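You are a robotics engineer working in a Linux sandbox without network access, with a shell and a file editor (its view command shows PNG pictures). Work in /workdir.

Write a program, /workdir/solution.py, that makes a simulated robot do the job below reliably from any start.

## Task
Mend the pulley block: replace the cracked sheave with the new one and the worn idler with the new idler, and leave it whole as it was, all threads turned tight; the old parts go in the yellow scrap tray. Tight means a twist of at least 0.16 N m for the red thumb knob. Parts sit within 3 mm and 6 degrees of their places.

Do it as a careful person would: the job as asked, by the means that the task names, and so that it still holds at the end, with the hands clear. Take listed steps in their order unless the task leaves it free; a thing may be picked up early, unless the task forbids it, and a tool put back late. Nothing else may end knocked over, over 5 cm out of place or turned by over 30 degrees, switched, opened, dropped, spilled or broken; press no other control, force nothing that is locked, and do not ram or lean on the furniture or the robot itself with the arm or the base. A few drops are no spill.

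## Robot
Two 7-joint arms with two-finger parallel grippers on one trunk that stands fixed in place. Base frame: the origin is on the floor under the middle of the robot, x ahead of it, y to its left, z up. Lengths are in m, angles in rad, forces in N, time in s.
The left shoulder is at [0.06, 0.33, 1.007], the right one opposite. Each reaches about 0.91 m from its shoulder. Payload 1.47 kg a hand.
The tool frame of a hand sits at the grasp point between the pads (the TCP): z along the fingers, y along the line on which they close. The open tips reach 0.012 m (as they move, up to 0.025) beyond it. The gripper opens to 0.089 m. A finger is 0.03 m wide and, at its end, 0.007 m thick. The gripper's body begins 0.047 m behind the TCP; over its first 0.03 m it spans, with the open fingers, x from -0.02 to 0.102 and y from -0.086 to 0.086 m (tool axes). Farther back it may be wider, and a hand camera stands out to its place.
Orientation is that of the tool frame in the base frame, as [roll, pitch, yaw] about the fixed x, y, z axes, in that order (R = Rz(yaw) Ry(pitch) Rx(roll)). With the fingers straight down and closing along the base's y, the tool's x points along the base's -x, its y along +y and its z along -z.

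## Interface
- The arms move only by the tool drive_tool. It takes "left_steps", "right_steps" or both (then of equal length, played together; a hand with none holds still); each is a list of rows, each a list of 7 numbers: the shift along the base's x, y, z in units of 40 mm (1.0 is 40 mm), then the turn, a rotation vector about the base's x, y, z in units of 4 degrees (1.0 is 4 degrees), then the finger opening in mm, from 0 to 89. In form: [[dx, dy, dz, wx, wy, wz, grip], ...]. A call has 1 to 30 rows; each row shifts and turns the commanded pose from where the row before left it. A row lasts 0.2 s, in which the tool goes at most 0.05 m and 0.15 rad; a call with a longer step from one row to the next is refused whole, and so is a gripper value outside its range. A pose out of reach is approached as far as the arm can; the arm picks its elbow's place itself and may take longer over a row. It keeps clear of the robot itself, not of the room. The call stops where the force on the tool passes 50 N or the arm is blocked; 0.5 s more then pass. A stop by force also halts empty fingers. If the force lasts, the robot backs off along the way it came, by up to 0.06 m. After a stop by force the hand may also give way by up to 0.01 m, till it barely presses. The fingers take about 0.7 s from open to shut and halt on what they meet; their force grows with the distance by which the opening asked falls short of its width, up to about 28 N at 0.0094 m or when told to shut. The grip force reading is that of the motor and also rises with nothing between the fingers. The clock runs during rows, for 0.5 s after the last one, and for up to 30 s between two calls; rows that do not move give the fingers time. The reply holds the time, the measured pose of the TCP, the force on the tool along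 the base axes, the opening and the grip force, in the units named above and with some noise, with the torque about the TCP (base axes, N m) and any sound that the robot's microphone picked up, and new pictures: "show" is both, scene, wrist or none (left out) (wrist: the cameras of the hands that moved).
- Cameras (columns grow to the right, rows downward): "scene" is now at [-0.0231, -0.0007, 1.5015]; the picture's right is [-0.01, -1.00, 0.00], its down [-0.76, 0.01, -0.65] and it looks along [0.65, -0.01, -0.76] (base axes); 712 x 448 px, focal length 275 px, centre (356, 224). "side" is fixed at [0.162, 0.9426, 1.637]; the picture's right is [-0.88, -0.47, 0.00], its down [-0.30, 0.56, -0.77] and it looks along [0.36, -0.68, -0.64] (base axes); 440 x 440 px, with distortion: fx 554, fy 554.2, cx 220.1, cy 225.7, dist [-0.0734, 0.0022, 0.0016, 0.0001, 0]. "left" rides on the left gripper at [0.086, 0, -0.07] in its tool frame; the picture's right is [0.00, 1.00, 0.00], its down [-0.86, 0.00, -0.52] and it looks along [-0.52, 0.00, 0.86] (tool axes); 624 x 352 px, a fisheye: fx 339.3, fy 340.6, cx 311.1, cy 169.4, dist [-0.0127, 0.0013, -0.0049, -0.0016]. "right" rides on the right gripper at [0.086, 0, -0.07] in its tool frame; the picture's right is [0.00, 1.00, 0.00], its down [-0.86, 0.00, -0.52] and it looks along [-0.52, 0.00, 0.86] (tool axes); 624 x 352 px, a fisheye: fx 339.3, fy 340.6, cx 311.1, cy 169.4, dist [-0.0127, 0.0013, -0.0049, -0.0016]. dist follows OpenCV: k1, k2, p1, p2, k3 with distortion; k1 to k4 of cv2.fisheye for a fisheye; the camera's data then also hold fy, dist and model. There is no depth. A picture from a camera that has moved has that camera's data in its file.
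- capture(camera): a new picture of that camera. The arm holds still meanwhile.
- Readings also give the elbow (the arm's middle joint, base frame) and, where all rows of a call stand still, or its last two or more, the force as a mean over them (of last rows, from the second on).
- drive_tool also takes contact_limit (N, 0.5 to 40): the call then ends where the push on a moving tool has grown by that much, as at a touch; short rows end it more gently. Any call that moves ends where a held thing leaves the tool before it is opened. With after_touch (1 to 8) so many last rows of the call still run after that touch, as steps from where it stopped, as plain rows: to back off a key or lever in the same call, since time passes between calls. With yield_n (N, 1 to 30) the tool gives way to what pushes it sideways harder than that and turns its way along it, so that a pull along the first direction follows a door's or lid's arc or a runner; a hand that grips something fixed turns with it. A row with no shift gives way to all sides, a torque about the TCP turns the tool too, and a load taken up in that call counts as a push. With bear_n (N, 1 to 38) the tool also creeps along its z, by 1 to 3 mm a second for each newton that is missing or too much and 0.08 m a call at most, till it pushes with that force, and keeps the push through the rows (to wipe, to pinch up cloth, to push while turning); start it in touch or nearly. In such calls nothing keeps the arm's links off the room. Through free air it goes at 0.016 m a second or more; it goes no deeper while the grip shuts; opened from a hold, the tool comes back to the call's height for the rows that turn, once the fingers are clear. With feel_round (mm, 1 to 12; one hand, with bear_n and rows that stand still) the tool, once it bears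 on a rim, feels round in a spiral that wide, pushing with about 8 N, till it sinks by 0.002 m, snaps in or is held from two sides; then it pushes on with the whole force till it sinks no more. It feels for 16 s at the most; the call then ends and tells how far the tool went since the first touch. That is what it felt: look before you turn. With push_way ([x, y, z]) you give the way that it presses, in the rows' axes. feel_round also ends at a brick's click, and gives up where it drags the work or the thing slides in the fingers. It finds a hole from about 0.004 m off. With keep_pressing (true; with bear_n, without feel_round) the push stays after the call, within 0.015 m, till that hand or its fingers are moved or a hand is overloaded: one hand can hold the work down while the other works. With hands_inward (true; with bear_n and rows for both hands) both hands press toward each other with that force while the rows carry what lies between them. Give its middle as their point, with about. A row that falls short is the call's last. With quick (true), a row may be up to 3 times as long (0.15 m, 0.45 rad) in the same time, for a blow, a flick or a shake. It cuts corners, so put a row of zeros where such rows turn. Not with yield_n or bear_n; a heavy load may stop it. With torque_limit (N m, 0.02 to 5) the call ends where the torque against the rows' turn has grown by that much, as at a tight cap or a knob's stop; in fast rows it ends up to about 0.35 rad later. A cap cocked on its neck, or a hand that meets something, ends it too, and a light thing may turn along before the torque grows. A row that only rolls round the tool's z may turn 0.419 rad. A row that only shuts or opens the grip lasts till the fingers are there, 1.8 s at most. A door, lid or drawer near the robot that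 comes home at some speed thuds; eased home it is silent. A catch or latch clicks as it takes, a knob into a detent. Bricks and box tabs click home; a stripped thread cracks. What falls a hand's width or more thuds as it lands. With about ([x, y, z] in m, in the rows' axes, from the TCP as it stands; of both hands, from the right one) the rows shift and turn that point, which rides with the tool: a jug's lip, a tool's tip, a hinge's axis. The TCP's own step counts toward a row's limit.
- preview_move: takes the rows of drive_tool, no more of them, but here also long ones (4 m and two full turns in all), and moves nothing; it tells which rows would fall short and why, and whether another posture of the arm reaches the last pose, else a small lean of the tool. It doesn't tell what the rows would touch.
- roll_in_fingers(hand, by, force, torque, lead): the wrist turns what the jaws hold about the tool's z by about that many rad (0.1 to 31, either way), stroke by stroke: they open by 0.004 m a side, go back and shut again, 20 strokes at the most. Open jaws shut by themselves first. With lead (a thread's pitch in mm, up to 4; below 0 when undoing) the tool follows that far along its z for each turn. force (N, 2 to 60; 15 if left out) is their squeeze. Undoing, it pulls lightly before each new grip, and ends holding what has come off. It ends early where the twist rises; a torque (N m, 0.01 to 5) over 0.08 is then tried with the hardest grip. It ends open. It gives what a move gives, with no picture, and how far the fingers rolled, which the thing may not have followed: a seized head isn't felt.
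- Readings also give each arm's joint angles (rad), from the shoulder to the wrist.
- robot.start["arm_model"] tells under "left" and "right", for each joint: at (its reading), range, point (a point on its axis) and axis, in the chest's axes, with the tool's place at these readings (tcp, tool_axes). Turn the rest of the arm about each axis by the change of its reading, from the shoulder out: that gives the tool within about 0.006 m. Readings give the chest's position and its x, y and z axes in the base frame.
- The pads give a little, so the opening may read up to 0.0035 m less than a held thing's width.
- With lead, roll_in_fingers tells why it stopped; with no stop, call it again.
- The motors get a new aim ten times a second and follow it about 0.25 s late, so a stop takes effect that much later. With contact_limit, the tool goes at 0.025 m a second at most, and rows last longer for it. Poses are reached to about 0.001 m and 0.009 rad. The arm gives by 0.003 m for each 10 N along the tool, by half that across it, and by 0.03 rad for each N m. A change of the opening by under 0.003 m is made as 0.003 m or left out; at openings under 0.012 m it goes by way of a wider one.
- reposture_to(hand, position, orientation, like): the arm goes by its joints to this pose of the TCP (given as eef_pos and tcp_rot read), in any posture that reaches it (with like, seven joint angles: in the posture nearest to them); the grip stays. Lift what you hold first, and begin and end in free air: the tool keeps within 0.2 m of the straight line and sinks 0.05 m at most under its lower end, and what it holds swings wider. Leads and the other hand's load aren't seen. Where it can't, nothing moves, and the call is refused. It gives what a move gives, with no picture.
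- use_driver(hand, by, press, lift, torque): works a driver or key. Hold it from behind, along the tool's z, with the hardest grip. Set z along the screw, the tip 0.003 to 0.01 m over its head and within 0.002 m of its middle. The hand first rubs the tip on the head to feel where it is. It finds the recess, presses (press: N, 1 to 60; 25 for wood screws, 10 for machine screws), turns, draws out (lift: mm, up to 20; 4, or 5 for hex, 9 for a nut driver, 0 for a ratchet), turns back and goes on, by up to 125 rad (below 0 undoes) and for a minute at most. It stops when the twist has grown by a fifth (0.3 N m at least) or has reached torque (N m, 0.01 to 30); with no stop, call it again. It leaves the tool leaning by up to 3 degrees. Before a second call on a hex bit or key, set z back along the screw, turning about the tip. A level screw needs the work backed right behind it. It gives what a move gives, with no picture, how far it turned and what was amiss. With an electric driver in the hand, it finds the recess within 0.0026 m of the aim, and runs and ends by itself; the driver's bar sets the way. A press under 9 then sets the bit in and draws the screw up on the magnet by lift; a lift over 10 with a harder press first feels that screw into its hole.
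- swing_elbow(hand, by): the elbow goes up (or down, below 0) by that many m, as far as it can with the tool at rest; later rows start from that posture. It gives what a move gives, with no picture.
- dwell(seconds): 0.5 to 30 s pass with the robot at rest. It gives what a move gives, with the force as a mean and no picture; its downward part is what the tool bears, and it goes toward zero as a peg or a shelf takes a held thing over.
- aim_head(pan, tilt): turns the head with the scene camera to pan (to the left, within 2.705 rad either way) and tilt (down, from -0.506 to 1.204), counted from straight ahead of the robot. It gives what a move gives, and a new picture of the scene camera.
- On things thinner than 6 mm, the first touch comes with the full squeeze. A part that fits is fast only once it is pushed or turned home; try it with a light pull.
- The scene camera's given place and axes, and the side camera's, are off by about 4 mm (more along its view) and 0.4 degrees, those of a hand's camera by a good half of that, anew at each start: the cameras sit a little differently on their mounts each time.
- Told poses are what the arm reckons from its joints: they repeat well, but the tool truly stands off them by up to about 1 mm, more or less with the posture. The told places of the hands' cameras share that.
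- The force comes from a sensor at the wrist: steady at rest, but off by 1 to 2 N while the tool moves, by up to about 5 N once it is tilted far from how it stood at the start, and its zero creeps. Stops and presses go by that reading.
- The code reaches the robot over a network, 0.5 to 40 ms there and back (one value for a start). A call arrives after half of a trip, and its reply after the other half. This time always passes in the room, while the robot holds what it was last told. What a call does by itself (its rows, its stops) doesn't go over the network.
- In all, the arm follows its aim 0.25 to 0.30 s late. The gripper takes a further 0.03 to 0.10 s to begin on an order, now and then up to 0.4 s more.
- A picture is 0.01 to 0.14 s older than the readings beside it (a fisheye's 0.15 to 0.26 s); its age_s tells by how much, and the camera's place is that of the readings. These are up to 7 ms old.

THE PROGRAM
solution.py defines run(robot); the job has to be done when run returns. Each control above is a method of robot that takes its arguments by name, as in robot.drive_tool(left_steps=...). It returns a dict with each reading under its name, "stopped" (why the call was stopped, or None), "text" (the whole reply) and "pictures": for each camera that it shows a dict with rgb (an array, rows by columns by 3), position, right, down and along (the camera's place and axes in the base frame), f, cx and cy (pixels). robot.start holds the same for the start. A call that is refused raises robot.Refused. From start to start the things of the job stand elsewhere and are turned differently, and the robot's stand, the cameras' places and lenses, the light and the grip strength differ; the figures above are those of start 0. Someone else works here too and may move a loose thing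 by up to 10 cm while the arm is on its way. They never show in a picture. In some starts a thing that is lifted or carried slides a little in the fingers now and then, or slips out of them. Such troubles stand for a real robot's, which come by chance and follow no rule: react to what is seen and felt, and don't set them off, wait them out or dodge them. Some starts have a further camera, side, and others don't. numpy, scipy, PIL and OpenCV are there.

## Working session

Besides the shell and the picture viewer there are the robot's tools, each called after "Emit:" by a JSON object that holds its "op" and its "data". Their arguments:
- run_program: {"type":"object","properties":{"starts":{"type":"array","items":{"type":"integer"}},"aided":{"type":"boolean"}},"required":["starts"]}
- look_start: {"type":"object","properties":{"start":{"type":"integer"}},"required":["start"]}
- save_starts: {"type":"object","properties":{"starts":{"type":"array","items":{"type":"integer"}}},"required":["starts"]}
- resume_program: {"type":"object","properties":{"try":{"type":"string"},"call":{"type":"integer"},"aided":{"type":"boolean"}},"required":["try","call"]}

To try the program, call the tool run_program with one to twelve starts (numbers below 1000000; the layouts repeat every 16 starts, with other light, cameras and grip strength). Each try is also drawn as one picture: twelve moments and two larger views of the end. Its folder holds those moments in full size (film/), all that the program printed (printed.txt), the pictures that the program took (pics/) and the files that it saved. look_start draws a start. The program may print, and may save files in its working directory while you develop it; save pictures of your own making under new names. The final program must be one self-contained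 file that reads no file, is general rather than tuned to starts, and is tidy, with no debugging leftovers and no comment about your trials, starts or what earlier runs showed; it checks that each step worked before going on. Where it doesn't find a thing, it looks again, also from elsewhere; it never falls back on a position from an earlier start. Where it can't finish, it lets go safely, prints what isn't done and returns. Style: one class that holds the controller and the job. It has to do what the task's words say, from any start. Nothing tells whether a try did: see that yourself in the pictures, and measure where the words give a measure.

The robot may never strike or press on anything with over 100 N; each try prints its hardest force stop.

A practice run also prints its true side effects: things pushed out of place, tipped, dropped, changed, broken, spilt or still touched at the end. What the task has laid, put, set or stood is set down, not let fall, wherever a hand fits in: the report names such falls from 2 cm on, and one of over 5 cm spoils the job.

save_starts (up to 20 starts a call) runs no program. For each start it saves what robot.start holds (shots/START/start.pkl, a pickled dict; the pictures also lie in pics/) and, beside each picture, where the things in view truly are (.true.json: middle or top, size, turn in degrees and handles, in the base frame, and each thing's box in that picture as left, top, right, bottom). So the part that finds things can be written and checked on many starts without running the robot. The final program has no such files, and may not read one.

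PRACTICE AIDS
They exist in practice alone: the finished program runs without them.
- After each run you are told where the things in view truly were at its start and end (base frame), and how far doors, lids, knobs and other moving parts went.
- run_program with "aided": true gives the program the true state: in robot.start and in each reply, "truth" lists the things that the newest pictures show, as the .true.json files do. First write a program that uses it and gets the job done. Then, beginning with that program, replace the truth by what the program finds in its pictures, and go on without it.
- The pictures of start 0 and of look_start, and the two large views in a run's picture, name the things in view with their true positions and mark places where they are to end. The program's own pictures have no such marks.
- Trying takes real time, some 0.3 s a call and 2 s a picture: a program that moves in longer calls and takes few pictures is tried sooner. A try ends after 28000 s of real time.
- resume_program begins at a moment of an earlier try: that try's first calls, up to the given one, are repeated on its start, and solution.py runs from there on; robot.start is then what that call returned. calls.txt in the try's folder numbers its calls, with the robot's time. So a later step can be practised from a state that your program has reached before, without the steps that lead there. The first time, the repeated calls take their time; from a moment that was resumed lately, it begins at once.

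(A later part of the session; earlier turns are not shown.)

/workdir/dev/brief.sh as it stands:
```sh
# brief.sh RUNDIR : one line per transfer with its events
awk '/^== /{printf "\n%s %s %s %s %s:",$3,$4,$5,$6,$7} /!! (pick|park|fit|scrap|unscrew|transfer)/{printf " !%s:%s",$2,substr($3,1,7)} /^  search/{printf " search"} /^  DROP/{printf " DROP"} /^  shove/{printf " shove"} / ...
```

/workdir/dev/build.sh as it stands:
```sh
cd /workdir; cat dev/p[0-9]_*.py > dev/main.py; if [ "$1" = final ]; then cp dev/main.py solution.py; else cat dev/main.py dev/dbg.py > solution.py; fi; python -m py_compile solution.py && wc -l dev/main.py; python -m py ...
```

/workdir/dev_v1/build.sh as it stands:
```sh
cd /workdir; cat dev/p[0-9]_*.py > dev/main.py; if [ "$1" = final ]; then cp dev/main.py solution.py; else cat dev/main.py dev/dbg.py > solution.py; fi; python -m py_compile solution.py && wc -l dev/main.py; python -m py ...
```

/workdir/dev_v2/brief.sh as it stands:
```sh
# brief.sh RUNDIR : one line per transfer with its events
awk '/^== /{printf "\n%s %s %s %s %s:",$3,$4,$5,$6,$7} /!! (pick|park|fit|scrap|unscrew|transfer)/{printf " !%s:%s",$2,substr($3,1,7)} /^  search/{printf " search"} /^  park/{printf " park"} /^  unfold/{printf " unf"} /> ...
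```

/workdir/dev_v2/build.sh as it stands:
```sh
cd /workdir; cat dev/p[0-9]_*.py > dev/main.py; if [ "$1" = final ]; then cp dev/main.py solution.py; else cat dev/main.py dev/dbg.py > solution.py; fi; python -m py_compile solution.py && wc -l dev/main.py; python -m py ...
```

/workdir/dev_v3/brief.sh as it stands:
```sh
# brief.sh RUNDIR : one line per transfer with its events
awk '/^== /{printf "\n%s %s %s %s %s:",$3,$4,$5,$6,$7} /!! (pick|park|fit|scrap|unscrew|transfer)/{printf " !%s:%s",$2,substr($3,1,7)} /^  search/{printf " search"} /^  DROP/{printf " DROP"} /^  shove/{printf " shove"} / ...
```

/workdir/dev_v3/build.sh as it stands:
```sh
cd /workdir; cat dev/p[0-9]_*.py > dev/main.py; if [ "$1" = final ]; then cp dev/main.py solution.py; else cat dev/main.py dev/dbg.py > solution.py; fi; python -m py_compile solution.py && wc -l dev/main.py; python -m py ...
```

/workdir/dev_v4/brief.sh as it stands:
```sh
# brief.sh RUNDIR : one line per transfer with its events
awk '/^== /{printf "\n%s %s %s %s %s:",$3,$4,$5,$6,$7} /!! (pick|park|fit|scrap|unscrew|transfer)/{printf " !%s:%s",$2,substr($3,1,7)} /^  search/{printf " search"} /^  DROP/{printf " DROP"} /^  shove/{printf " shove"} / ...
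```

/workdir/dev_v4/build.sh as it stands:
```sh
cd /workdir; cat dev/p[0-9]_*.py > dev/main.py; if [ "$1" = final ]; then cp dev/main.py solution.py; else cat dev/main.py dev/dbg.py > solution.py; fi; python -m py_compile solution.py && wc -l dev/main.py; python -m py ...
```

Emit:
{"op": "run_program", "data": {"starts": [100,101,102,103,104,105,106,107,108,109,110,111], "aided": true}}

```text
start 100: the program ran to its end; ended at 816 s after 559 calls; force stops 0; side effects: none; picture: runs/028_start100/film.png
truly, at the start (base frame, m): new sheave middle [0.549, 0.074, 0.781], turned -45.0 degrees; brass spacer middle [0.62, -0.127, 0.791], turned -90.0 degrees; brass spacer middle [0.62, -0.127, 0.82], turned -90.0 degrees; new idler middle [0.526, 0.218, 0.781], turned -156.0 degrees; cable keeper middle [0.62, -0.08, 0.806], turned -90.0 degrees; cover bar middle [0.62, -0.08, 0.83], turned -90.0 degrees; red thumb knob middle [0.62, -0.033, 0.845], turned -90.0 degrees; red thumb knob middle [0.62, -0.127, 0.845], turned -90.0 degrees; cracked sheave middle [0.62, -0.033, 0.806], turned -90.0 degrees; worn idler middle [0.62, -0.127, 0.806], turned -90.0 degrees; scrap top [0.61, -0.34, 0.776], turned -90.0 degrees; yellow scrap tray middle [0.61, -0.34, 0.784], turned -90.0 degrees; pulley bracket middle [0.62, -0.08, 0.809], turned -90.0 degrees; pulley board middle [0.65, -0.08, 0.766], turned -90.0 degrees
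truly, at the end (base frame, m): new sheave middle [0.621, -0.033, 0.806], turned -35.0 degrees; brass spacer middle [0.621, -0.127, 0.791], turned -90.0 degrees; brass spacer middle [0.621, -0.127, 0.82], turned -118.0 degrees; new idler middle [0.621, -0.127, 0.806], turned 74.0 degrees; cable keeper middle [0.621, -0.08, 0.806], turned -90.0 degrees; cover bar middle [0.622, -0.081, 0.83], turned -90.0 degrees; red thumb knob middle [0.621, -0.033, 0.845], turned 63.0 degrees; red thumb knob middle [0.621, -0.127, 0.845], turned -30.0 degrees; cracked sheave middle [0.608, -0.31, 0.785], turned -70.0 degrees; worn idler middle [0.611, -0.369, 0.785], turned -90.0 degrees; scrap top [0.61, -0.34, 0.776], turned -90.0 degrees; yellow scrap tray middle [0.61, -0.34, 0.784], turned -90.0 degrees
The pulley block is mended.

start 101: the program ran to its end; ended at 1057 s after 717 calls; force stops 0; side effects: none; picture: runs/028_start101/film.png
truly, at the start (base frame, m): new sheave middle [0.622, 0.129, 0.781], turned -143.0 degrees; brass spacer middle [0.62, -0.077, 0.791], turned -90.0 degrees; brass spacer middle [0.62, -0.077, 0.82], turned -90.0 degrees; new idler middle [0.561, 0.26, 0.781], turned -108.0 degrees; cable keeper middle [0.62, -0.03, 0.806], turned -90.0 degrees; cover bar middle [0.62, -0.03, 0.83], turned -90.0 degrees; red thumb knob middle [0.62, 0.017, 0.845], turned -90.0 degrees; red thumb knob middle [0.62, -0.077, 0.845], turned -90.0 degrees; cracked sheave middle [0.62, 0.017, 0.806], turned -90.0 degrees; worn idler middle [0.62, -0.077, 0.806], turned -90.0 degrees; scrap top [0.61, -0.29, 0.776], turned -90.0 degrees; yellow scrap tray middle [0.61, -0.29, 0.784], turned -90.0 degrees; pulley bracket middle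 [0.62, -0.03, 0.809], turned -90.0 degrees; pulley board middle [0.65, -0.03, 0.766], turned -90.0 degrees
truly, at the end (base frame, m): new sheave middle [0.62, 0.017, 0.806], turned -154.0 degrees; brass spacer middle [0.619, -0.077, 0.791], turned -90.0 degrees; brass spacer middle [0.62, -0.077, 0.82], turned -118.0 degrees; new idler middle [0.619, -0.077, 0.806], turned 67.0 degrees; cable keeper middle [0.619, -0.03, 0.806], turned -85.0 degrees; cover bar middle [0.62, -0.03, 0.83], turned -91.0 degrees; red thumb knob middle [0.62, 0.017, 0.845], turned 138.0 degrees; red thumb knob middle [0.619, -0.077, 0.845], turned 175.0 degrees; cracked sheave middle [0.643, -0.29, 0.785], turned -113.0 degrees; worn idler middle [0.579, -0.291, 0.785], turned -130.0 degrees; scrap top [0.61, -0.29, 0.776], turned -90.0 degrees
The pulley block is mended.

start 102: the program ran to its end; ended at 1006 s after 703 calls; force stops 0; side effects: none; picture: runs/028_start102/film.png
truly, at the start (base frame, m): new sheave middle [0.628, 0.481, 0.778], turned 136.0 degrees; new idler middle [0.641, 0.297, 0.781], turned 124.0 degrees; cable keeper middle [0.67, 0.12, 0.806], turned -90.0 degrees; cover bar middle [0.67, 0.12, 0.83], turned -90.0 degrees; red thumb knob middle [0.67, 0.167, 0.845], turned -90.0 degrees; red thumb knob middle [0.67, 0.073, 0.845], turned -90.0 degrees; cracked sheave middle [0.67, 0.167, 0.806], turned -90.0 degrees; worn idler middle [0.67, 0.073, 0.806], turned -90.0 degrees; scrap top [0.66, -0.14, 0.776], turned -90.0 degrees; yellow scrap tray middle [0.66, -0.14, 0.784], turned -90.0 degrees; pulley bracket middle [0.67, 0.12, 0.809], turned -90.0 degrees; pulley board middle [0.7, 0.12, 0.766], turned -90.0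 degrees
truly, at the end (base frame, m): new sheave middle [0.67, 0.167, 0.806], turned 115.0 degrees; new idler middle [0.67, 0.072, 0.806], turned -56.0 degrees; cable keeper middle [0.67, 0.12, 0.806], turned -100.0 degrees; cover bar middle [0.67, 0.121, 0.83], turned -90.0 degrees; red thumb knob middle [0.67, 0.167, 0.845], turned -3.0 degrees; red thumb knob middle [0.67, 0.073, 0.845], turned -111.0 degrees; cracked sheave middle [0.626, -0.14, 0.785], turned 130.0 degrees; worn idler middle [0.689, -0.14, 0.785], turned -140.0 degrees; scrap top [0.66, -0.14, 0.776], turned -90.0 degrees
truly, parts that move: check scale tare button slides from 0 (shut) to 2 (open) mm: -0 at the start, -0 to -0 on the way, -0 at the end
The pulley block is mended.

start 103: the program ran to its end; ended at 1365 s after 909 calls; force stops 0; side effects: none; picture: runs/028_start103/film.png
truly, at the start (base frame, m): new sheave middle [0.609, 0.351, 0.781], turned -168.0 degrees; new idler middle [0.744, 0.37, 0.781], turned 27.0 degrees; cable keeper middle [0.67, 0.12, 0.806], turned -90.0 degrees; cover bar middle [0.67, 0.12, 0.83], turned -90.0 degrees; red thumb knob middle [0.67, 0.167, 0.845], turned -90.0 degrees; red thumb knob middle [0.67, 0.073, 0.845], turned -90.0 degrees; cracked sheave middle [0.67, 0.167, 0.806], turned -90.0 degrees; worn idler middle [0.67, 0.073, 0.806], turned -90.0 degrees; scrap top [0.66, -0.14, 0.776], turned -90.0 degrees; yellow scrap tray middle [0.66, -0.14, 0.784], turned -90.0 degrees
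truly, at the end (base frame, m): new sheave middle [0.67, 0.167, 0.806], turned -78.0 degrees; new idler middle [0.671, 0.072, 0.806], turned 104.0 degrees; cable keeper middle [0.671, 0.119, 0.806], turned -87.0 degrees; cover bar middle [0.671, 0.12, 0.83], turned 90.0 degrees; red thumb knob middle [0.67, 0.167, 0.845], turned -111.0 degrees; red thumb knob middle [0.67, 0.073, 0.845], turned -4.0 degrees; cracked sheave middle [0.629, -0.141, 0.785], turned -3.0 degrees; worn idler middle [0.688, -0.141, 0.785], turned -140.0 degrees; scrap top [0.66, -0.14, 0.776], turned -90.0 degrees
truly, parts that move: check scale tare button slides from 0 (shut) to 2 (open) mm: -0 at the start, -0 to -0 on the way, -0 at the end
The pulley block is mended.

start 104: the program ran to its end; ended at 998 s after 702 calls; force stops 0; side effects: none; picture: runs/028_start104/film.png
truly, at the start (base frame, m): new sheave middle [0.681, 0.156, 0.781], turned -174.0 degrees; new idler middle [0.573, 0.204, 0.781], turned -40.0 degrees; cable keeper middle [0.67, -0.03, 0.806], turned -90.0 degrees; cover bar middle [0.67, -0.03, 0.83], turned -90.0 degrees; red thumb knob middle [0.67, 0.017, 0.845], turned -90.0 degrees; red thumb knob middle [0.67, -0.077, 0.845], turned -90.0 degrees; cracked sheave middle [0.67, 0.017, 0.806], turned -90.0 degrees; worn idler middle [0.67, -0.077, 0.806], turned -90.0 degrees; scrap top [0.66, -0.29, 0.776], turned -90.0 degrees; yellow scrap tray middle [0.66, -0.29, 0.784], turned -90.0 degrees; pulley bracket middle [0.67, -0.03, 0.809], turned -90.0 degrees; pulley board middle [0.7, -0.03, 0.766], turned -90.0 degrees
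truly, at the end (base frame, m): new sheave middle [0.669, 0.017, 0.806], turned 166.0 degrees; new idler middle [0.669, -0.077, 0.806], turned 150.0 degrees; cable keeper middle [0.669, -0.029, 0.806], turned -90.0 degrees; cover bar middle [0.669, -0.029, 0.83], turned -89.0 degrees; red thumb knob middle [0.669, 0.018, 0.845], turned -40.0 degrees; red thumb knob middle [0.669, -0.076, 0.845], turned 51.0 degrees; cracked sheave middle [0.658, -0.26, 0.785], turned -70.0 degrees; worn idler middle [0.661, -0.322, 0.785], turned 79.0 degrees; scrap top [0.66, -0.29, 0.776], turned -90.0 degrees
truly, parts that move: check scale tare button slides from 0 (shut) to 2 (open) mm: -0 at the start, -0 to -0 on the way, -0 at the end
The pulley block is mended.

start 105: the program ran to its end; ended at 880 s after 602 calls; force stops 0; side effects: none; picture: runs/028_start105/film.png
truly, at the start (base frame, m): brass spacer middle [0.62, 0.067, 0.791], turned -90.0 degrees; brass spacer middle [0.62, 0.067, 0.82], turned -90.0 degrees; new sheave middle [0.553, 0.36, 0.781], turned -9.0 degrees; brass spacer middle [0.62, -0.027, 0.791], turned -90.0 degrees; brass spacer middle [0.62, -0.027, 0.82], turned -90.0 degrees; new idler middle [0.69, 0.192, 0.781], turned -121.0 degrees; cable keeper middle [0.62, 0.02, 0.806], turned -90.0 degrees; cover bar middle [0.62, 0.02, 0.83], turned -90.0 degrees; red thumb knob middle [0.62, 0.067, 0.845], turned -90.0 degrees; red thumb knob middle [0.62, -0.027, 0.845], turned -90.0 degrees; cracked sheave middle [0.62, 0.067, 0.806], turned -90.0 degrees; worn idler middle [0.62, -0.027, 0.806], turned -90.0 degrees; scrap top [0.61, -0.24, 0.776], turned -90.0 degrees; yellow scrap tray middle [0.61, -0.24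, 0.784], turned -90.0 degrees; pulley bracket middle [0.62, 0.02, 0.809], turned -90.0 degrees; pulley board middle [0.65, 0.02, 0.766], turned -90.0 degrees
truly, at the end (base frame, m): brass spacer middle [0.62, 0.067, 0.791], turned -90.0 degrees; brass spacer middle [0.62, 0.067, 0.82], turned 47.0 degrees; new sheave middle [0.62, 0.067, 0.806], turned 120.0 degrees; brass spacer middle [0.619, -0.027, 0.791], turned -90.0 degrees; brass spacer middle [0.619, -0.026, 0.82], turned 90.0 degrees; new idler middle [0.62, -0.026, 0.806], turned 99.0 degrees; cable keeper middle [0.62, 0.02, 0.806], turned -90.0 degrees; cover bar middle [0.62, 0.021, 0.83], turned -90.0 degrees; red thumb knob middle [0.62, 0.067, 0.845], turned -146.0 degrees; red thumb knob middle [0.619, -0.027, 0.845], turned 121.0 degrees; cracked sheave middle [0.611, -0.21, 0.785], turned -70.0 degrees; worn idler middle [0.61, -0.271, 0.785], turned -90.0 degrees; scrap top [0.61, -0.24, 0.776], turned -90.0 degrees
truly, parts that move: check scale tare button slides from 0 (shut) to 2 (open) mm: -0 at the start, -0 to -0 on the way, -0 at the end
The pulley block is mended.

start 106: the program ran to its end; ended at 1133 s after 779 calls; force stops 0; side effects: none; picture: runs/028_start106/film.png
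truly, at the start (base frame, m): new sheave middle [0.556, 0.311, 0.781], turned -11.0 degrees; new idler middle [0.661, 0.246, 0.781], turned -134.0 degrees; cable keeper middle [0.62, -0.03, 0.806], turned -90.0 degrees; cover bar middle [0.62, -0.03, 0.83], turned -90.0 degrees; red thumb knob middle [0.62, 0.017, 0.845], turned -90.0 degrees; red thumb knob middle [0.62, -0.077, 0.845], turned -90.0 degrees; cracked sheave middle [0.62, 0.017, 0.806], turned -90.0 degrees; worn idler middle [0.62, -0.077, 0.806], turned -90.0 degrees; scrap top [0.61, -0.29, 0.776], turned -90.0 degrees; pulley bracket middle [0.62, -0.03, 0.809], turned -90.0 degrees; pulley board middle [0.65, -0.03, 0.766], turned -90.0 degrees; yellow scrap tray middle [0.61, -0.29, 0.784], turned -90.0 degrees
truly, at the end (base frame, m): new sheave middle [0.62, 0.017, 0.806], turned -31.0 degrees; new idler middle [0.62, -0.077, 0.806], turned -122.0 degrees; cable keeper middle [0.62, -0.03, 0.806], turned -90.0 degrees; cover bar middle [0.621, -0.03, 0.83], turned -90.0 degrees; red thumb knob middle [0.62, 0.017, 0.845], turned -112.0 degrees; red thumb knob middle [0.62, -0.077, 0.845], turned 122.0 degrees; cracked sheave middle [0.608, -0.26, 0.785], turned -70.0 degrees; worn idler middle [0.609, -0.32, 0.785], turned 10.0 degrees; scrap top [0.61, -0.29, 0.776], turned -90.0 degrees
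truly, parts that move: check scale tare button slides from 0 (shut) to 2 (open) mm: -0 at the start, -0 to -0 on the way, -0 at the end
The pulley block is mended.

start 107: the program ran to its end; ended at 913 s after 636 calls; force stops 0; side effects: none; picture: runs/028_start107/film.png
truly, at the start (base frame, m): new sheave middle [0.735, 0.287, 0.781], turned -102.0 degrees; brass spacer middle [0.67, 0.023, 0.791], turned -90.0 degrees; new idler middle [0.643, 0.387, 0.781], turned 97.0 degrees; cable keeper middle [0.67, 0.07, 0.806], turned -90.0 degrees; cover bar middle [0.67, 0.07, 0.83], turned -90.0 degrees; red thumb knob middle [0.67, 0.117, 0.845], turned -90.0 degrees; red thumb knob middle [0.67, 0.023, 0.845], turned -90.0 degrees; cracked sheave middle [0.67, 0.117, 0.806], turned -90.0 degrees; worn idler middle [0.67, 0.023, 0.806], turned -90.0 degrees; scrap top [0.66, -0.19, 0.776], turned -90.0 degrees; yellow scrap tray middle [0.66, -0.19, 0.784], turned -90.0 degrees
truly, at the end (base frame, m): new sheave middle [0.67, 0.116, 0.806], turned 27.0 degrees; brass spacer middle [0.669, 0.023, 0.791], turned -90.0 degrees; new idler middle [0.67, 0.023, 0.806], turned -44.0 degrees; cable keeper middle [0.669, 0.07, 0.806], turned -90.0 degrees; cover bar middle [0.67, 0.069, 0.83], turned -90.0 degrees; red thumb knob middle [0.67, 0.117, 0.845], turned 71.0 degrees; red thumb knob middle [0.67, 0.023, 0.845], turned -113.0 degrees; cracked sheave middle [0.695, -0.191, 0.785], turned -107.0 degrees; worn idler middle [0.629, -0.191, 0.785], turned -129.0 degrees; scrap top [0.66, -0.19, 0.776], turned -90.0 degrees
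truly, parts that move: check scale tare button slides from 0 (shut) to 2 (open) mm: -0 at the start, -0 to -0 on the way, -0 at the end
The pulley block is mended.

start 108: the program ran to its end; ended at 1028 s after 717 calls; force stops 0; side effects: none; picture: runs/028_start108/film.png
truly, at the start (base frame, m): brass spacer middle [0.57, 0.017, 0.791], turned -90.0 degrees; brass spacer middle [0.57, 0.017, 0.82], turned -90.0 degrees; new sheave middle [0.589, 0.135, 0.781], turned -101.0 degrees; brass spacer middle [0.57, -0.077, 0.791], turned -90.0 degrees; brass spacer middle [0.57, -0.077, 0.82], turned -90.0 degrees; new idler middle [0.492, 0.244, 0.781], turned -111.0 degrees; cable keeper middle [0.57, -0.03, 0.806], turned -90.0 degrees; cover bar middle [0.57, -0.03, 0.83], turned -90.0 degrees; red thumb knob middle [0.57, 0.017, 0.845], turned -90.0 degrees; red thumb knob middle [0.57, -0.077, 0.845], turned -90.0 degrees; cracked sheave middle [0.57, 0.017, 0.806], turned -90.0 degrees; worn idler middle [0.57, -0.077, 0.806], turned -90.0 degrees; scrap top [0.56, -0.29, 0.776], turned -90.0 degrees; pulley bracket middle [0.57, -0.03, 0.809], turned -90.0 degrees; pulley board middle [0.6, -0.03, 0.766], turned -90.0 degrees; yellow scrap tray middle [0.56, -0.29, 0.784], turned -90.0 degrees
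truly, at the end (base frame, m): brass spacer middle [0.569, 0.017, 0.791], turned -90.0 degrees; brass spacer middle [0.569, 0.016, 0.82], turned 93.0 degrees; new sheave middle [0.569, 0.016, 0.806], turned 10.0 degrees; brass spacer middle [0.57, -0.077, 0.791], turned -90.0 degrees; brass spacer middle [0.57, -0.077, 0.82], turned -88.0 degrees; new idler middle [0.57, -0.077, 0.806], turned -81.0 degrees; cable keeper middle [0.569, -0.03, 0.806], turned -90.0 degrees; cover bar middle [0.57, -0.029, 0.83], turned -90.0 degrees; red thumb knob middle [0.569, 0.017, 0.845], turned -74.0 degrees; red thumb knob middle [0.57, -0.077, 0.845], turned 121.0 degrees; cracked sheave middle [0.56, -0.26, 0.785], turned -70.0 degrees; worn idler middle [0.559, -0.319, 0.785], turned -85.0 degrees; scrap top [0.56, -0.29, 0.776], turned -90.0 degrees; yellow scrap tray middle [0.56, -0.29, 0.784], turned -90.0 degrees
The pulley block is mended.

start 109: the program ran to its end; ended at 732 s after 452 calls; force stops 0; side effects: pb worn0 on the floor; pb worn0 was dropped, not set down; picture: runs/028_start109/film.png
truly, at the start (base frame, m): new sheave middle [0.658, 0.141, 0.781], turned 14.0 degrees; new idler middle [0.577, 0.248, 0.781], turned 87.0 degrees; cable keeper middle [0.57, -0.03, 0.806], turned -90.0 degrees; cover bar middle [0.57, -0.03, 0.83], turned -90.0 degrees; red thumb knob middle [0.57, 0.017, 0.845], turned -90.0 degrees; red thumb knob middle [0.57, -0.077, 0.845], turned -90.0 degrees; cracked sheave middle [0.57, 0.017, 0.806], turned -90.0 degrees; worn idler middle [0.57, -0.077, 0.806], turned -90.0 degrees; scrap top [0.56, -0.29, 0.776], turned -90.0 degrees; yellow scrap tray middle [0.56, -0.29, 0.784], turned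 -90.0 degrees; pulley bracket middle [0.57, -0.03, 0.809], turned -90.0 degrees; pulley board middle [0.6, -0.03, 0.766], turned -90.0 degrees
truly, at the end (base frame, m): brass spacer middle [0.57, 0.017, 0.791], turned -90.0 degrees; brass spacer middle [0.505, 0.118, 0.777], turned -99.0 degrees; new sheave middle [0.658, 0.141, 0.781], turned 14.0 degrees; brass spacer middle [0.57, -0.077, 0.791], turned -90.0 degrees; brass spacer middle [0.589, -0.173, 0.777], turned -122.0 degrees; new idler middle [0.577, 0.248, 0.781], turned 87.0 degrees; cable keeper middle [0.57, -0.03, 0.806], turned -84.0 degrees; cover bar middle [0.681, -0.043, 0.776], turned -90.0 degrees; red thumb knob middle [0.569, 0.129, 0.782], turned 58.0 degrees; red thumb knob middle [0.676, -0.183, 0.782], turned 84.0 degrees; cracked sheave middle [1.57, -0.4, 0.029], turned -21.0 degrees; worn idler middle [0.57, -0.077, 0.806], turned -90.0 degrees; scrap top [0.56, -0.29, 0.776], turned -90.0 degrees; yellow scrap tray middle [0.56, -0.29, 0.784], turned -90.0 degrees
truly, parts that move: check scale tare button slides from 0 (shut) to 2 (open) mm: -0 at the start, -0 to -0 on the way, -0 at the end
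Stopped: the old sheave is not to be found. Not done: knob, knob, bar, spacer, spacer, old sheave, old idler, new sheave, new idler.

start 110: the program ran to its end; ended at 889 s after 605 calls; force stops 0; side effects: none; picture: runs/028_start110/film.png
truly, at the start (base frame, m): brass spacer middle [0.57, 0.167, 0.82], turned -90.0 degrees; new sheave middle [0.586, 0.378, 0.781], turned -17.0 degrees; brass spacer middle [0.57, 0.073, 0.791], turned -90.0 degrees; brass spacer middle [0.57, 0.073, 0.82], turned -90.0 degrees; new idler middle [0.617, 0.281, 0.781], turned 19.0 degrees; cable keeper middle [0.57, 0.12, 0.806], turned -90.0 degrees; cover bar middle [0.57, 0.12, 0.83], turned -90.0 degrees; red thumb knob middle [0.57, 0.167, 0.845], turned -90.0 degrees; red thumb knob middle [0.57, 0.073, 0.845], turned -90.0 degrees; cracked sheave middle [0.57, 0.167, 0.806], turned -90.0 degrees; worn idler middle [0.57, 0.073, 0.806], turned -90.0 degrees; scrap top [0.56, -0.14, 0.776], turned -90.0 degrees; pulley bracket middle [0.57, 0.12, 0.809], turned -90.0 degrees; yellow scrap tray middle [0.56, -0.14, 0.784], turned -90.0 degrees; pulley board middle [0.6, 0.12, 0.766], turned -90.0 degrees
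truly, at the end (base frame, m): brass spacer middle [0.57, 0.166, 0.82], turned 57.0 degrees; new sheave middle [0.571, 0.167, 0.806], turned 133.0 degrees; brass spacer middle [0.57, 0.073, 0.791], turned -90.0 degrees; brass spacer middle [0.57, 0.072, 0.82], turned -94.0 degrees; new idler middle [0.57, 0.072, 0.806], turned -132.0 degrees; cable keeper middle [0.57, 0.12, 0.806], turned -90.0 degrees; cover bar middle [0.571, 0.12, 0.83], turned -90.0 degrees; red thumb knob middle [0.57, 0.167, 0.845], turned -41.0 degrees; red thumb knob middle [0.57, 0.073, 0.845], turned 105.0 degrees; cracked sheave middle [0.56, -0.11, 0.785], turned -100.0 degrees; worn idler middle [0.56, -0.173, 0.785], turned -80.0 degrees; scrap top [0.56, -0.14, 0.776], turned -90.0 degrees
truly, parts that move: check scale tare button slides from 0 (shut) to 2 (open) mm: -0 at the start, -0 to -0 on the way, -0 at the end
The pulley block is mended.

start 111: the program ran to its end; ended at 883 s after 601 calls; force stops 0; side effects: none; picture: runs/028_start111/film.png
truly, at the start (base frame, m): new sheave middle [0.543, 0.244, 0.781], turned 36.0 degrees; new idler middle [0.424, -0.044, 0.781], turned 98.0 degrees; cable keeper middle [0.52, -0.03, 0.806], turned -90.0 degrees; cover bar middle [0.52, -0.03, 0.83], turned -90.0 degrees; red thumb knob middle [0.52, 0.017, 0.845], turned -90.0 degrees; red thumb knob middle [0.52, -0.077, 0.845], turned -90.0 degrees; cracked sheave middle [0.52, 0.017, 0.806], turned -90.0 degrees; worn idler middle [0.52, -0.077, 0.806], turned -90.0 degrees; scrap top [0.51, -0.29, 0.776], turned -90.0 degrees; yellow scrap tray middle [0.51, -0.29, 0.784], turned -90.0 degrees; pulley bracket middle [0.52, -0.03,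 0.809], turned -90.0 degrees; pulley board middle [0.55, -0.03, 0.766], turned -90.0 degrees; pulley block leaflet middle [0.823, 0.069, 0.893], turned -89.0 degrees
truly, at the end (base frame, m): new sheave middle [0.521, 0.016, 0.806], turned 51.0 degrees; new idler middle [0.521, -0.078, 0.806], turned 139.0 degrees; cable keeper middle [0.521, -0.03, 0.806], turned -90.0 degrees; cover bar middle [0.522, -0.029, 0.83], turned -90.0 degrees; red thumb knob middle [0.521, 0.017, 0.845], turned 106.0 degrees; red thumb knob middle [0.521, -0.077, 0.845], turned -58.0 degrees; cracked sheave middle [0.509, -0.26, 0.785], turned -70.0 degrees; worn idler middle [0.511, -0.322, 0.785], turned -85.0 degrees; scrap top [0.511, -0.29, 0.776], turned -90.0 degrees; yellow scrap tray middle [0.511, -0.29, 0.784], turned -90.0 degrees
truly, parts that move: check scale tare button slides from 0 (shut) to 2 (open) mm: -0 at the start, -0 to -0 on the way, -0 at the end
The pulley block is mended.
```

```bash
cd /workdir; for s in 100 101 102 103 104 105 106 107 108 109 110 111; do echo "--- $s"; sh dev/brief.sh 028_start$s | grep -E 'DROP|search|shove|!|END' | cut -c1-220; done
```

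```text
--- 100
 unf unf search search
old sheave tray t372 : search
END t 816.3
--- 101
 unf unf search search
old sheave tray t376 : search DROP !scrap:Slipped search !pick:Slipped search search
spacer pin t546  : DROP !fit:Slipped search
knob pin t757  : unf DROP !pick:Slipped search park search DROP !fit:Slipped search park search unf park search..
END t 1056.6
--- 102
 unf unf search unf search
knob board t77  : park DROP !park:Slipped !unscrew:Slipped search park search park
bar board t363  : park DROP !park:Slipped search
spacer board t410  : park DROP !park:Slipped search
old sheave tray t430 : search unf unf
new sheave pin t498 : unf park search
spacer pin t581  : DROP !pick:Slipped search DROP !fit:Slipped close_in-F search search DROP !pick:Slipped search search
bar pin t720  : DROP !pick:Slipped search DROP !pick:Slipped search
END t 1005.9
--- 103
 unf unf search unf search
bar board t309  : park DROP !park:Slipped search shove search park !park:Slipped search park search park DROP !park:Slipped search
spacer board t443  : park DROP !park:Slipped search DROP !pick:Slipped search park set_down-F set_down-F set_down-F set_down-F set_down-F set_down-F !park:Unfinis park set_down-F set_down-F set_down-F set_down-F set_down
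spacer board t709  : park DROP !park:Slipped search search park
old sheave tray t763 : search unf unf DROP !scrap:Slipped search
old idler tray t824 : unf DROP !scrap:Slipped search
new idler pin t917 : DROP !pick:Slipped search DROP !fit:Slipped search park search
spacer pin t1034  : DROP !pick:Slipped search
knob pin t1216  : DROP !pick:Slipped search..
END t 1364.9
--- 104
 unf unf search search
spacer board t316  : unf park DROP !park:Slipped search
old sheave tray t371 : search
old idler tray t397 : DROP !scrap:Slipped search search park
spacer pin t548  : DROP !fit:Slipped search..
knob pin t651  : unf DROP !pick:Slipped search DROP !fit:Slipped search park search search..
END t 997.5
--- 105
 unf unf search unf search
knob board t75  : park DROP !park:Slipped !unscrew:Slipped search park search park search park
old sheave tray t458 : search unf
END t 879.7
--- 106
 unf unf search search
knob board t183  : unf park DROP !park:Slipped !unscrew:Slipped search park
spacer board t365  : park DROP !park:Slipped search
old sheave tray t388 : search
old idler tray t415 : DROP !scrap:Slipped search park search
new idler pin t529 : DROP !fit:Slipped search search DROP !fit:Slipped search unf park search
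knob pin t732  : unf DROP !fit:Slipped search park !park:Unfinis park !park:Unfinis search park search..
knob pin t954  : unf search park search....
END t 1133.2
--- 107
 unf unf search unf search
old sheave tray t370 : search unf DROP !scrap:Slipped search search DROP !scrap:Slipped search DROP !pick:Slipped search
spacer pin t575  : DROP !pick:Slipped search
spacer pin t617  : DROP !fit:Slipped search
END t 913.4
--- 108
 unf unf search search
knob board t181  : unf park DROP !park:Slipped !unscrew:Slipped search search park search unf unf park
old sheave tray t458 : search
old idler tray t484 : DROP !scrap:Slipped search
new idler pin t557 : DROP !pick:Slipped search
knob pin t673  : unf !pick:Refused search unf DROP !fit:Slipped search park search DROP !fit:Slipped search..
knob pin t887  : unf DROP !pick:Slipped search..
END t 1028.1
--- 109
 unf unf search search
knob board t176  : unf park DROP !park:Slipped !unscrew:Slipped search park search search park
old sheave tray t417 : search DROP !scrap:Slipped search search unf unf unf unf !pick:Unfinis search unf unf unf unf !pick:Unfinis search unf unf unf unf !pick:Unfinis !transfer:Unfinis
END t 731.9
--- 110
 unf unf search unf search
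old sheave tray t359 : search unf unf
knob pin t655  : DROP !fit:Slipped search park search park search DROP !fit:Slipped search..
END t 889.3
--- 111
 unf unf search search unf
old sheave tray t379 : search
new sheave pin t428 : unf DROP !pick:Slipped search DROP !fit:Slipped search
spacer pin t525  : DROP !pick:Slipped search DROP !pick:Slipped search
END t 883.0
```

View /workdir/runs/028_start109/film.png

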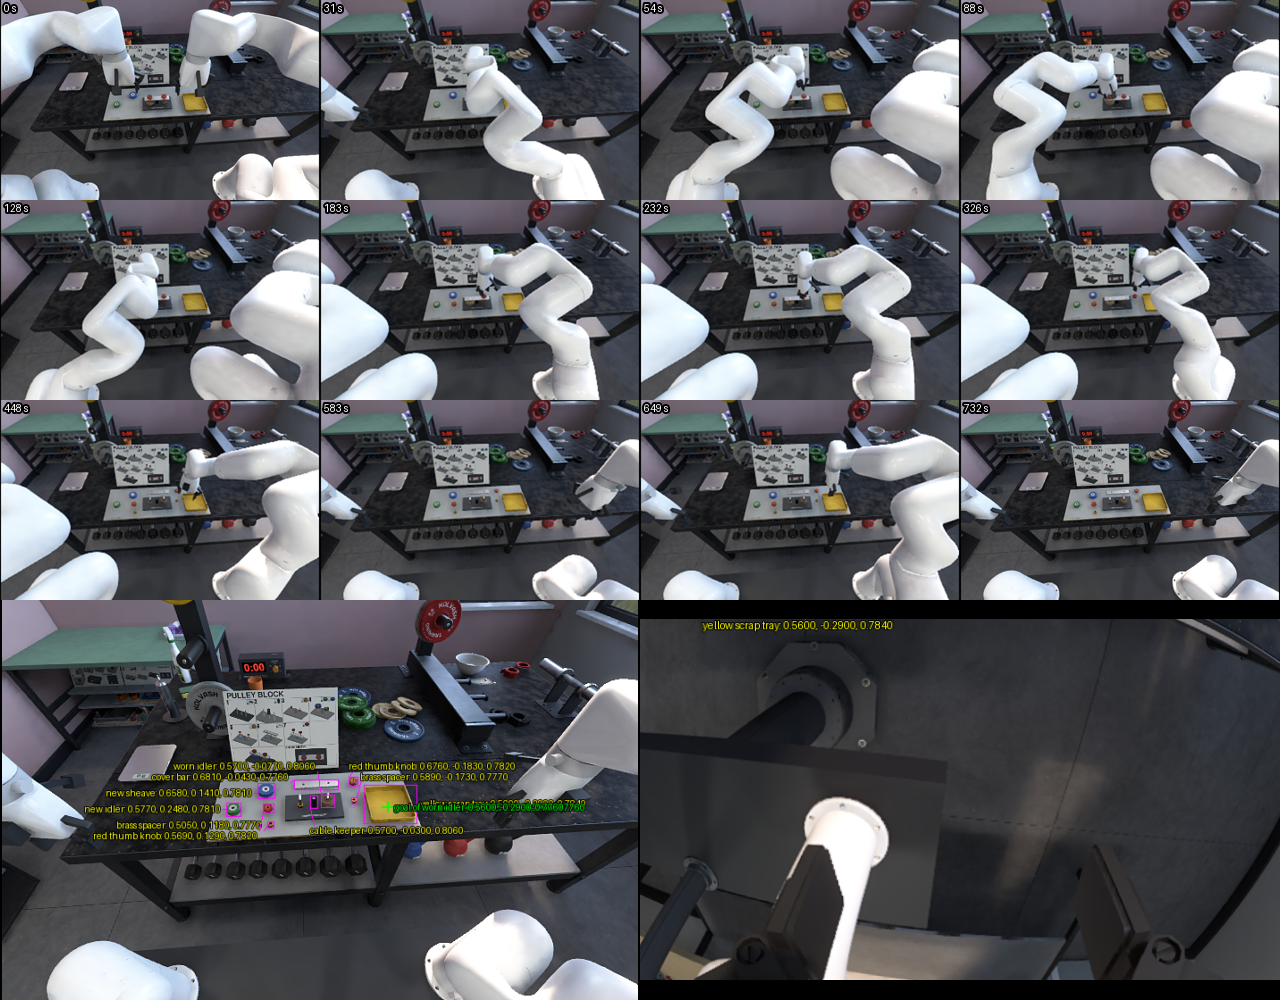

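```bash
cd /workdir; sh dev/build.sh final; grep -c -E 'truth|Dbg|DROP' solution.py; rm -rf dev_v5; mkdir dev_v5; cp dev/p[0-9]_*.py dev_v5/; grep -v '^    #' runs/028_start103/log.txt | awk '/^== .*t443/{f=1} /^== .*t709/{f=0} f' | cut -c1-170 | head -90
```

```text
1595 dev/main.py
0
== transfer spacer board t443
  pick spacer board t443
  > plan_pick left lean 0.0 yaw 120 open 0.033 cost 1.89 direct False
  > follow_plate plate at [670.2 119.8 772.1] rpy[ 0.   0.  -0.1] ERR [ 0.2 -0.2  0.1] tyaw 0.0 tilt 0 score 0.94
  > close_in True
  lift_off left spacer t452
  park spacer t455
  DROP spacer
  !! carry Slipped()
  !! park Slipped()
  recover spacer board t458
  search spacer left t459
  > locate spacer at [641.2 242.4 755.6] rpy[  8.9 -28.3   0. ] ERR [ -4.8   5.4 -12.4] tyaw 106.0 tilt 90 score 0.55
  > examine spacer at [647.7 232.  781.8] rpy[  89.3    4.6 -163.1] ERR [ 1.7 -5.  13.8] tyaw 106.0 tilt 90 sure False
  pick spacer board t466
  > plan_pick left lean 0.4 yaw 280 open 0.043 cost 5.79 direct False
  > locate bar at [721.  279.1 772.1] rpy[ 0.   0.  90.1] ERR [-0.  -0.9  0.1] tyaw 270.0 tilt 180 score 0.92
  > locate new idler at [744.3 369.2 772.1] rpy[0. 0. 0.] ERR [ 0.3 -0.8  0.1] tyaw 117.0 tilt 0 score 0.89
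  > locate spacer at [648.7 232.3 781.8] rpy[  89.3    4.6 -163.1] ERR [ 2.7 -4.7 13.8] tyaw 106.0 tilt 90 score 0.57
  > locate spacer at [648.2 232.  781.8] rpy[  89.3    4.6 -163.1] ERR [ 2.2 -5.  13.8] tyaw 106.0 tilt 90 score 0.69
  > close_in True
  > measure_grip spacer at [645.9 237.2 772.1] rpy[   0.     0.  -163.1] ERR [-0.1  0.2  4.1] tyaw 98.0 tilt 90 score 0.17 off [-9.6  0.  28.4]
  lift_off left spacer t475
  DROP spacer
  !! lift_off Slipped()
  !! pick Slipped()
  recover spacer board t478
  search spacer left t480
  > locate spacer None
  > locate spacer at [657.6 226.4 781.6] rpy[ 88.2 -14.9 165. ] ERR [-1.4 -5.6 13.6] tyaw 75.0 tilt 90 score 0.76
  > examine spacer at [657.9 226.6 782.5] rpy[ 88.7  -5.4 166.6] ERR [-1.1 -5.4 14.5] tyaw 75.0 tilt 90 sure False
  pick spacer board t492
  > plan_pick left lean 0.4 yaw 270 open 0.043 cost 7.79 direct False
  > locate bar at [720.5 279.  772.1] rpy[ 0.   0.  89.9] ERR [-0.5 -1.   0.1] tyaw 270.0 tilt 180 score 0.94
  > locate spacer at [658.3 226.5 782.5] rpy[ 88.7  -5.4 166.6] ERR [-0.7 -5.5 14.5] tyaw 75.0 tilt 90 score 0.53
  > locate spacer at [658.5 226.8 782.5] rpy[ 88.7  -5.4 166.6] ERR [-0.5 -5.2 14.5] tyaw 75.0 tilt 90 score 0.68
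  > close_in True
  > measure_grip spacer at [659.6 232.1 772.1] rpy[  0.    0.  166.6] ERR [-0.4  0.1  4.1] tyaw 76.0 tilt 89 score 0.18 off [-9.8  0.  30.5]
  lift_off left spacer t503
  park spacer t505
  > measure_slide spacer at [599.9 268.3 865.3] rpy[ 0.   0.  66.6] ERR [ 0.9  0.3 -9.7] tyaw -36.0 tilt 45 score 0.19 off [-25.7   0.   31.1]
  > carry [-70.9 148.1] turn -0 yaw 170 lean 1.2000000000000002
  > locate knob at [673.7 408.4 772.1] rpy[   0.     0.  2317.4] ERR [-1.3  0.4  0.1] tyaw 121.0 tilt 0 score 0.91
  > locate new idler at [742.9 370.  772.1] rpy[0. 0. 0.] ERR [-1.1 -0.   0.1] tyaw 117.0 tilt 0 score 0.92
  > set_down False
  > measure_slide spacer at [599.5 426.9 865.2] rpy[ 0.   0.  86.7] ERR [ 1.5  0.9 -8.8] tyaw -15.0 tilt 45 score 0.19 off [-25.7   0.   31.1]
  > carry [-70.8 308.1] turn -0 yaw 190 lean 1.2000000000000002
  > locate new idler at [743.7 370.3 772.1] rpy[0. 0. 0.] ERR [-0.3  0.3  0.1] tyaw 117.0 tilt 0 score 0.92
  > set_down False
  > measure_slide spacer at [584.2 148.8 865.7] rpy[ 0.   0.  56.1] ERR [ -0.8   0.8 -10.3] tyaw -36.0 tilt 41 score 0.24 off [-25.7   0.   31.1]
  > carry [-85.9  28.2] turn -0 yaw 160 lean 1.2000000000000002
  > locate knob at [614.7 -20.5 772.1] rpy[   0.     0.  2260.8] ERR [-0.3  0.5  0.1] tyaw 137.0 tilt 0 score 0.88
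  > locate bar at [719.9 279.9 772.1] rpy[ 0.   0.  89.9] ERR [-1.1 -0.1  0.1] tyaw 270.0 tilt 180 score 0.91
  > set_down False
  > measure_slide spacer at [589.1 207.  864.8] rpy[ 0.   0.  66.5] ERR [-0.9  0.  -9.2] tyaw -25.0 tilt 41 score 0.19 off [-25.7   0.   31.1]
  > carry [-80.9  88.2] turn -0 yaw 170 lean 1.2000000000000002
  > locate bar at [720.5 279.7 772.1] rpy[ 0.  0. 90.] ERR [-0.5 -0.3  0.1] tyaw 270.0 tilt 180 score 0.92
  > locate new sheave at [608.7 351.5 772.1] rpy[0. 0. 0.] ERR [-0.3  0.5  0.1] tyaw -78.0 tilt 0 score 0.85
  > set_down False
  > measure_slide spacer at [584.5  57.8 865.2] rpy[ 0.   0.  46.7] ERR [-0.5  0.8 -9.8] tyaw -45.0 tilt 41 score 0.25 off [-25.7   0.   31.1]
  > carry [-85.9 -61.8] turn -0 yaw 150 lean 1.2000000000000002
  > set_down False
  > measure_slide spacer at [739.4 436.6 865.5] rpy[ 0.   0.  86.4] ERR [-0.6 -0.4 -9.5] tyaw -6.0 tilt 41 score 0.18 off [-25.7   0.   31.1]
  > carry [ 69.2 318.1] turn -0 yaw 190 lean 1.2000000000000002
  > set_down False
  !! park Unfinished('the spacer cannot be put down')
  park spacer t594
  > measure_slide spacer at [599.5 267.7 865. ] rpy[ 0.   0.  66.8] ERR [ -0.5   0.7 -10. ] tyaw -25.0 tilt 41 score 0.22 off [-25.7   0.   31.1]
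  > carry [-70.9 148.1] turn -0 yaw 170 lean 1.2000000000000002
  > locate knob at [673.4 408.4 772.1] rpy[   0.     0.  2317.2] ERR [-1.6  0.4  0.1] tyaw 121.0 tilt 0 score 0.87
  > locate new idler at [742.6 370.1 772.1] rpy[0. 0. 0.] ERR [-1.4  0.1  0.1] tyaw 117.0 tilt 0 score 0.91
  > set_down False
  > measure_slide spacer at [599.6 427.5 864.7] rpy[ 0.   0.  86.5] ERR [-0.4  0.5 -9.3] tyaw -6.0 tilt 41 score 0.18 off [-25.7   0.   31.1]
  > carry [-70.8 308.1] turn -0 yaw 190 lean 1.2000000000000002
  > locate new idler at [743.7 370.2 772.1] rpy[0. 0. 0.] ERR [-0.3  0.2  0.1] tyaw 117.0 tilt 0 score 0.92
  > set_down False
  > measure_slide spacer at [583.9 149.1 865.1] rpy[ 0.   0.  56.3] ERR [-1.1  1.1 -9.9] tyaw -36.0 tilt 41 score 0.24 off [-25.7   0.   31.1]
  > carry [-85.9  28.2] turn -0 yaw 160 lean 1.2000000000000002
  > locate knob at [614.5 -19.9 772.1] rpy[   0.     0.  2261.2] ERR [-0.5  1.1  0.1] tyaw 137.0 tilt 0 score 0.88
  > locate bar at [719.6 280.2 772.1] rpy[ 0.   0.  89.9] ERR [-1.4  0.2  0.1] tyaw 270.0 tilt 180 score 0.92
  > set_down False
  > measure_slide spacer at [589.5 208.6 865.1] rpy[ 0.   0.  66.9] ERR [-0.5  0.6 -9.9] tyaw -25.0 tilt 41 score 0.24 off [-25.7   0.   31.1]
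  > carry [-80.9  88.2] turn -0 yaw 170 lean 1.2000000000000002
  > locate bar at [720.1 280.2 772.1] rpy[ 0.  0. 90.] ERR [-0.9  0.2  0.1] tyaw 270.0 tilt 180 score 0.92
  > locate new sheave at [608.2 351.8 772.1] rpy[0. 0. 0.] ERR [-0.8  0.8  0.1] tyaw -78.0 tilt 0 score 0.87
  > set_down False
  > measure_slide spacer at [583.9  57.3 865.2] rpy[ 0.   0.  46.5] ERR [-0.1  0.3 -9.8] tyaw -46.0 tilt 41 score 0.25 off [-25.7   0.   31.1]
  > carry [-85.9 -61.8] turn -0 yaw 150 lean 1.2000000000000002
  > set_down False
  > measure_slide spacer at [739.8 437.7 864.5] rpy[ 0.   0.  86.6] ERR [-1.2 -0.3 -9.5] tyaw -6.0 tilt 41 score 0.17 off [-25.7   0.   31.1]
```

```bash
cd /workdir; grep -v '^    #' runs/028_start106/log.txt | awk '/^== .*t732/{f=1} /^== .*t954/{f=0} f' | cut -c1-170 | head -90
```

```text
== transfer knob pin t732
  pick knob pin t732
  > plan_pick left lean 0.0 yaw 22 open 0.047 cost 0.97 direct True
  unfold left  t736
  > unfold [1.12, 0.12, -0.69, 1.78, 0.08, 1.26, -1.93]
  > locate knob at [622.8 130.1 772.1] rpy[   0.     0.  2272.8] ERR [0.8 0.1 0.1] tyaw 147.0 tilt 0 score 0.88
  > locate knob at [622.8 130.4 772.1] rpy[   0.     0.  2271.7] ERR [0.8 0.4 0.1] tyaw 147.0 tilt 0 score 0.91
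  > close_in True
  > measure_grip knob at [623.2 130.1 772.1] rpy[   0.     0.  2271.7] ERR [0.2 0.1 0.1] tyaw 148.0 tilt 0 score 0.75 off [-0.1  0.2 28.1]
  lift_off left knob t746
  fit knob t748
  DROP knob
  !! carry Slipped()
  !! fit Slipped()
  recover knob pin t754
  search knob left t755
  > locate knob at [681.9  86.3 772.1] rpy[   0.     0.  2581.3] ERR [ 0.9 -1.7  0.1] tyaw -82.0 tilt 180 score 0.72
  > examine knob at [680.9  87.7 794.6] rpy[179.6  -0.5  -9.9] ERR [-0.1 -0.3 22.6] tyaw -82.0 tilt 180 sure False
  pick knob pin t762
  > plan_pick left lean 0.0 yaw 220 open 0.057 cost 6.36 direct False
  > locate knob at [681.8  88.3 794.6] rpy[179.6  -0.5  -9.4] ERR [ 0.8  0.3 22.6] tyaw -82.0 tilt 180 score 0.85
  > locate knob at [681.4  88.2 794.6] rpy[179.6  -0.5  -9.3] ERR [ 0.4  0.2 22.6] tyaw -82.0 tilt 180 score 0.87
  > close_in True
  > measure_grip knob at [680.8  86.6 772.1] rpy[ 0.   0.  -2.5] ERR [-0.2 -0.4  0.1] tyaw -82.0 tilt 179 score 0.49 off [-2.2  0.2 27.5]
  lift_off left knob t773
  park knob t776
  > measure_slide knob at [617.2 131.4 877. ] rpy[  0.    0.  -62.1] ERR [0.2 0.4 7. ] tyaw 183.0 tilt 106 score 0.07 off [-18.5   0.2  21.5]
  > carry [ -2.9 160.7] turn -0 yaw 160 lean 1.3
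  !! set_down Unfinished('the left hand cannot get to [0.6 0.1 0.8]')
  !! park Unfinished('the left hand cannot get to [0.6 0.1 0.8]')
  park knob t786
  > measure_slide knob at [617.3 131.6 876. ] rpy[  0.    0.  -62.4] ERR [-0.7 -0.4  7. ] tyaw 183.0 tilt 106 score 0.07 off [-18.5   0.2  21.5]
  > carry [ -2.9 160.7] turn -0 yaw 160 lean 1.3
  !! set_down Unfinished('the left hand cannot get to [0.6 0.1 0.8]')
  !! park Unfinished('the left hand cannot get to [0.6 0.1 0.8]')
  release loose t798
  pick knob pin t800
  search knob left t800
  > locate knob at [561.8 129.  779.1] rpy[ 46.3  -9.5 -33.4] ERR [ 5.8  5.  17.1] tyaw -75.0 tilt 49 score 0.66
  > examine knob at [561.8 130.6 780.1] rpy[ 48.   -9.  -33.7] ERR [ 5.8  6.6 18.1] tyaw -75.0 tilt 49 sure False
  > plan_pick left lean 0.0 yaw 50 open 0.057 cost 6.39 direct False
  > locate knob at [561.5 130.3 780.1] rpy[ 48.   -9.  -33.9] ERR [ 5.5  6.3 18.1] tyaw -75.0 tilt 49 score 0.86
  > locate knob at [561.4 130.  780.1] rpy[ 48.   -9.  -33.7] ERR [ 5.4  6.  18.1] tyaw -75.0 tilt 49 score 0.86
  > close_in True
  > measure_grip knob at [553.8 121.5 772.1] rpy[  0.    0.  -26.9] ERR [-3.2 -2.5 10.1] tyaw -75.0 tilt 49 score 0.39 off [ 3.1 -0.  27.6]
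  lift_off left knob t822
  park knob t824
  > measure_slide knob at [617.7 130.8 873. ] rpy[ 0.   0.  82.8] ERR [ 4.7 -1.2 -4. ] tyaw 46.0 tilt 4 score 0.11 off [-9.1 -0.  29. ]
  > carry [ -2.9 160.7] turn -0 yaw 160 lean 0.8
  release loose t835
  > set_down True
  pick knob pin t840
  search knob left t840
  > locate knob at [611.3 131.9 772.1] rpy[ 0.   0.  81.4] ERR [ 0.3 -0.1  0.1] tyaw 45.0 tilt 0 score 0.88
  > examine knob at [611.6 132.3 772.1] rpy[ 0.   0.  81.3] ERR [0.6 0.3 0.1] tyaw 45.0 tilt 0 sure False
  > plan_pick left lean 0.0 yaw 27 open 0.047 cost 0.75 direct True
  > locate knob at [611.9 132.2 772.1] rpy[ 0.   0.  81.4] ERR [0.9 0.2 0.1] tyaw 45.0 tilt 0 score 0.83
  > locate knob at [611.6 132.1 772.1] rpy[ 0.   0.  81.3] ERR [0.6 0.1 0.1] tyaw 45.0 tilt 0 score 0.88
  > close_in True
  > measure_grip knob at [611.8 132.4 772.1] rpy[ 0.   0.  85.8] ERR [-0.2  0.4  0.1] tyaw 45.0 tilt 0 score 0.74 off [ 0.2  0.  28. ]
  lift_off left knob t852
  fit knob t855
  > measure_slide knob at [619.9  17.7 871.8] rpy[  0.    0.  374.3] ERR [-0.1 -0.3 -0.2] tyaw -27.0 tilt 0 score 0.83 off [ 0.2  0.  28. ]
  > carry [-0. 47.] turn 0 yaw 316 lean 0.0
  > follow_plate plate at [620.3 -30.  772.1] rpy[0.  0.  0.1] ERR [ 0.3 -0.   0.1] tyaw 0.0 tilt 0 score 0.73
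  > probe off 2.8+2.9j miss [3.2 3.2] sunk -0.5 F [-0.3  0.5  0. ]
  > probe off 0.0+0.0j miss [-0.1 -0.1] sunk 4.3 F [-0.2  0.5  0.1]
  > holds_on_thread True
  > start_knob True
  screw_down knob t874
  > tighten True Tz 0.25 zero -0.01 raised 0.0
  release pin t952
```

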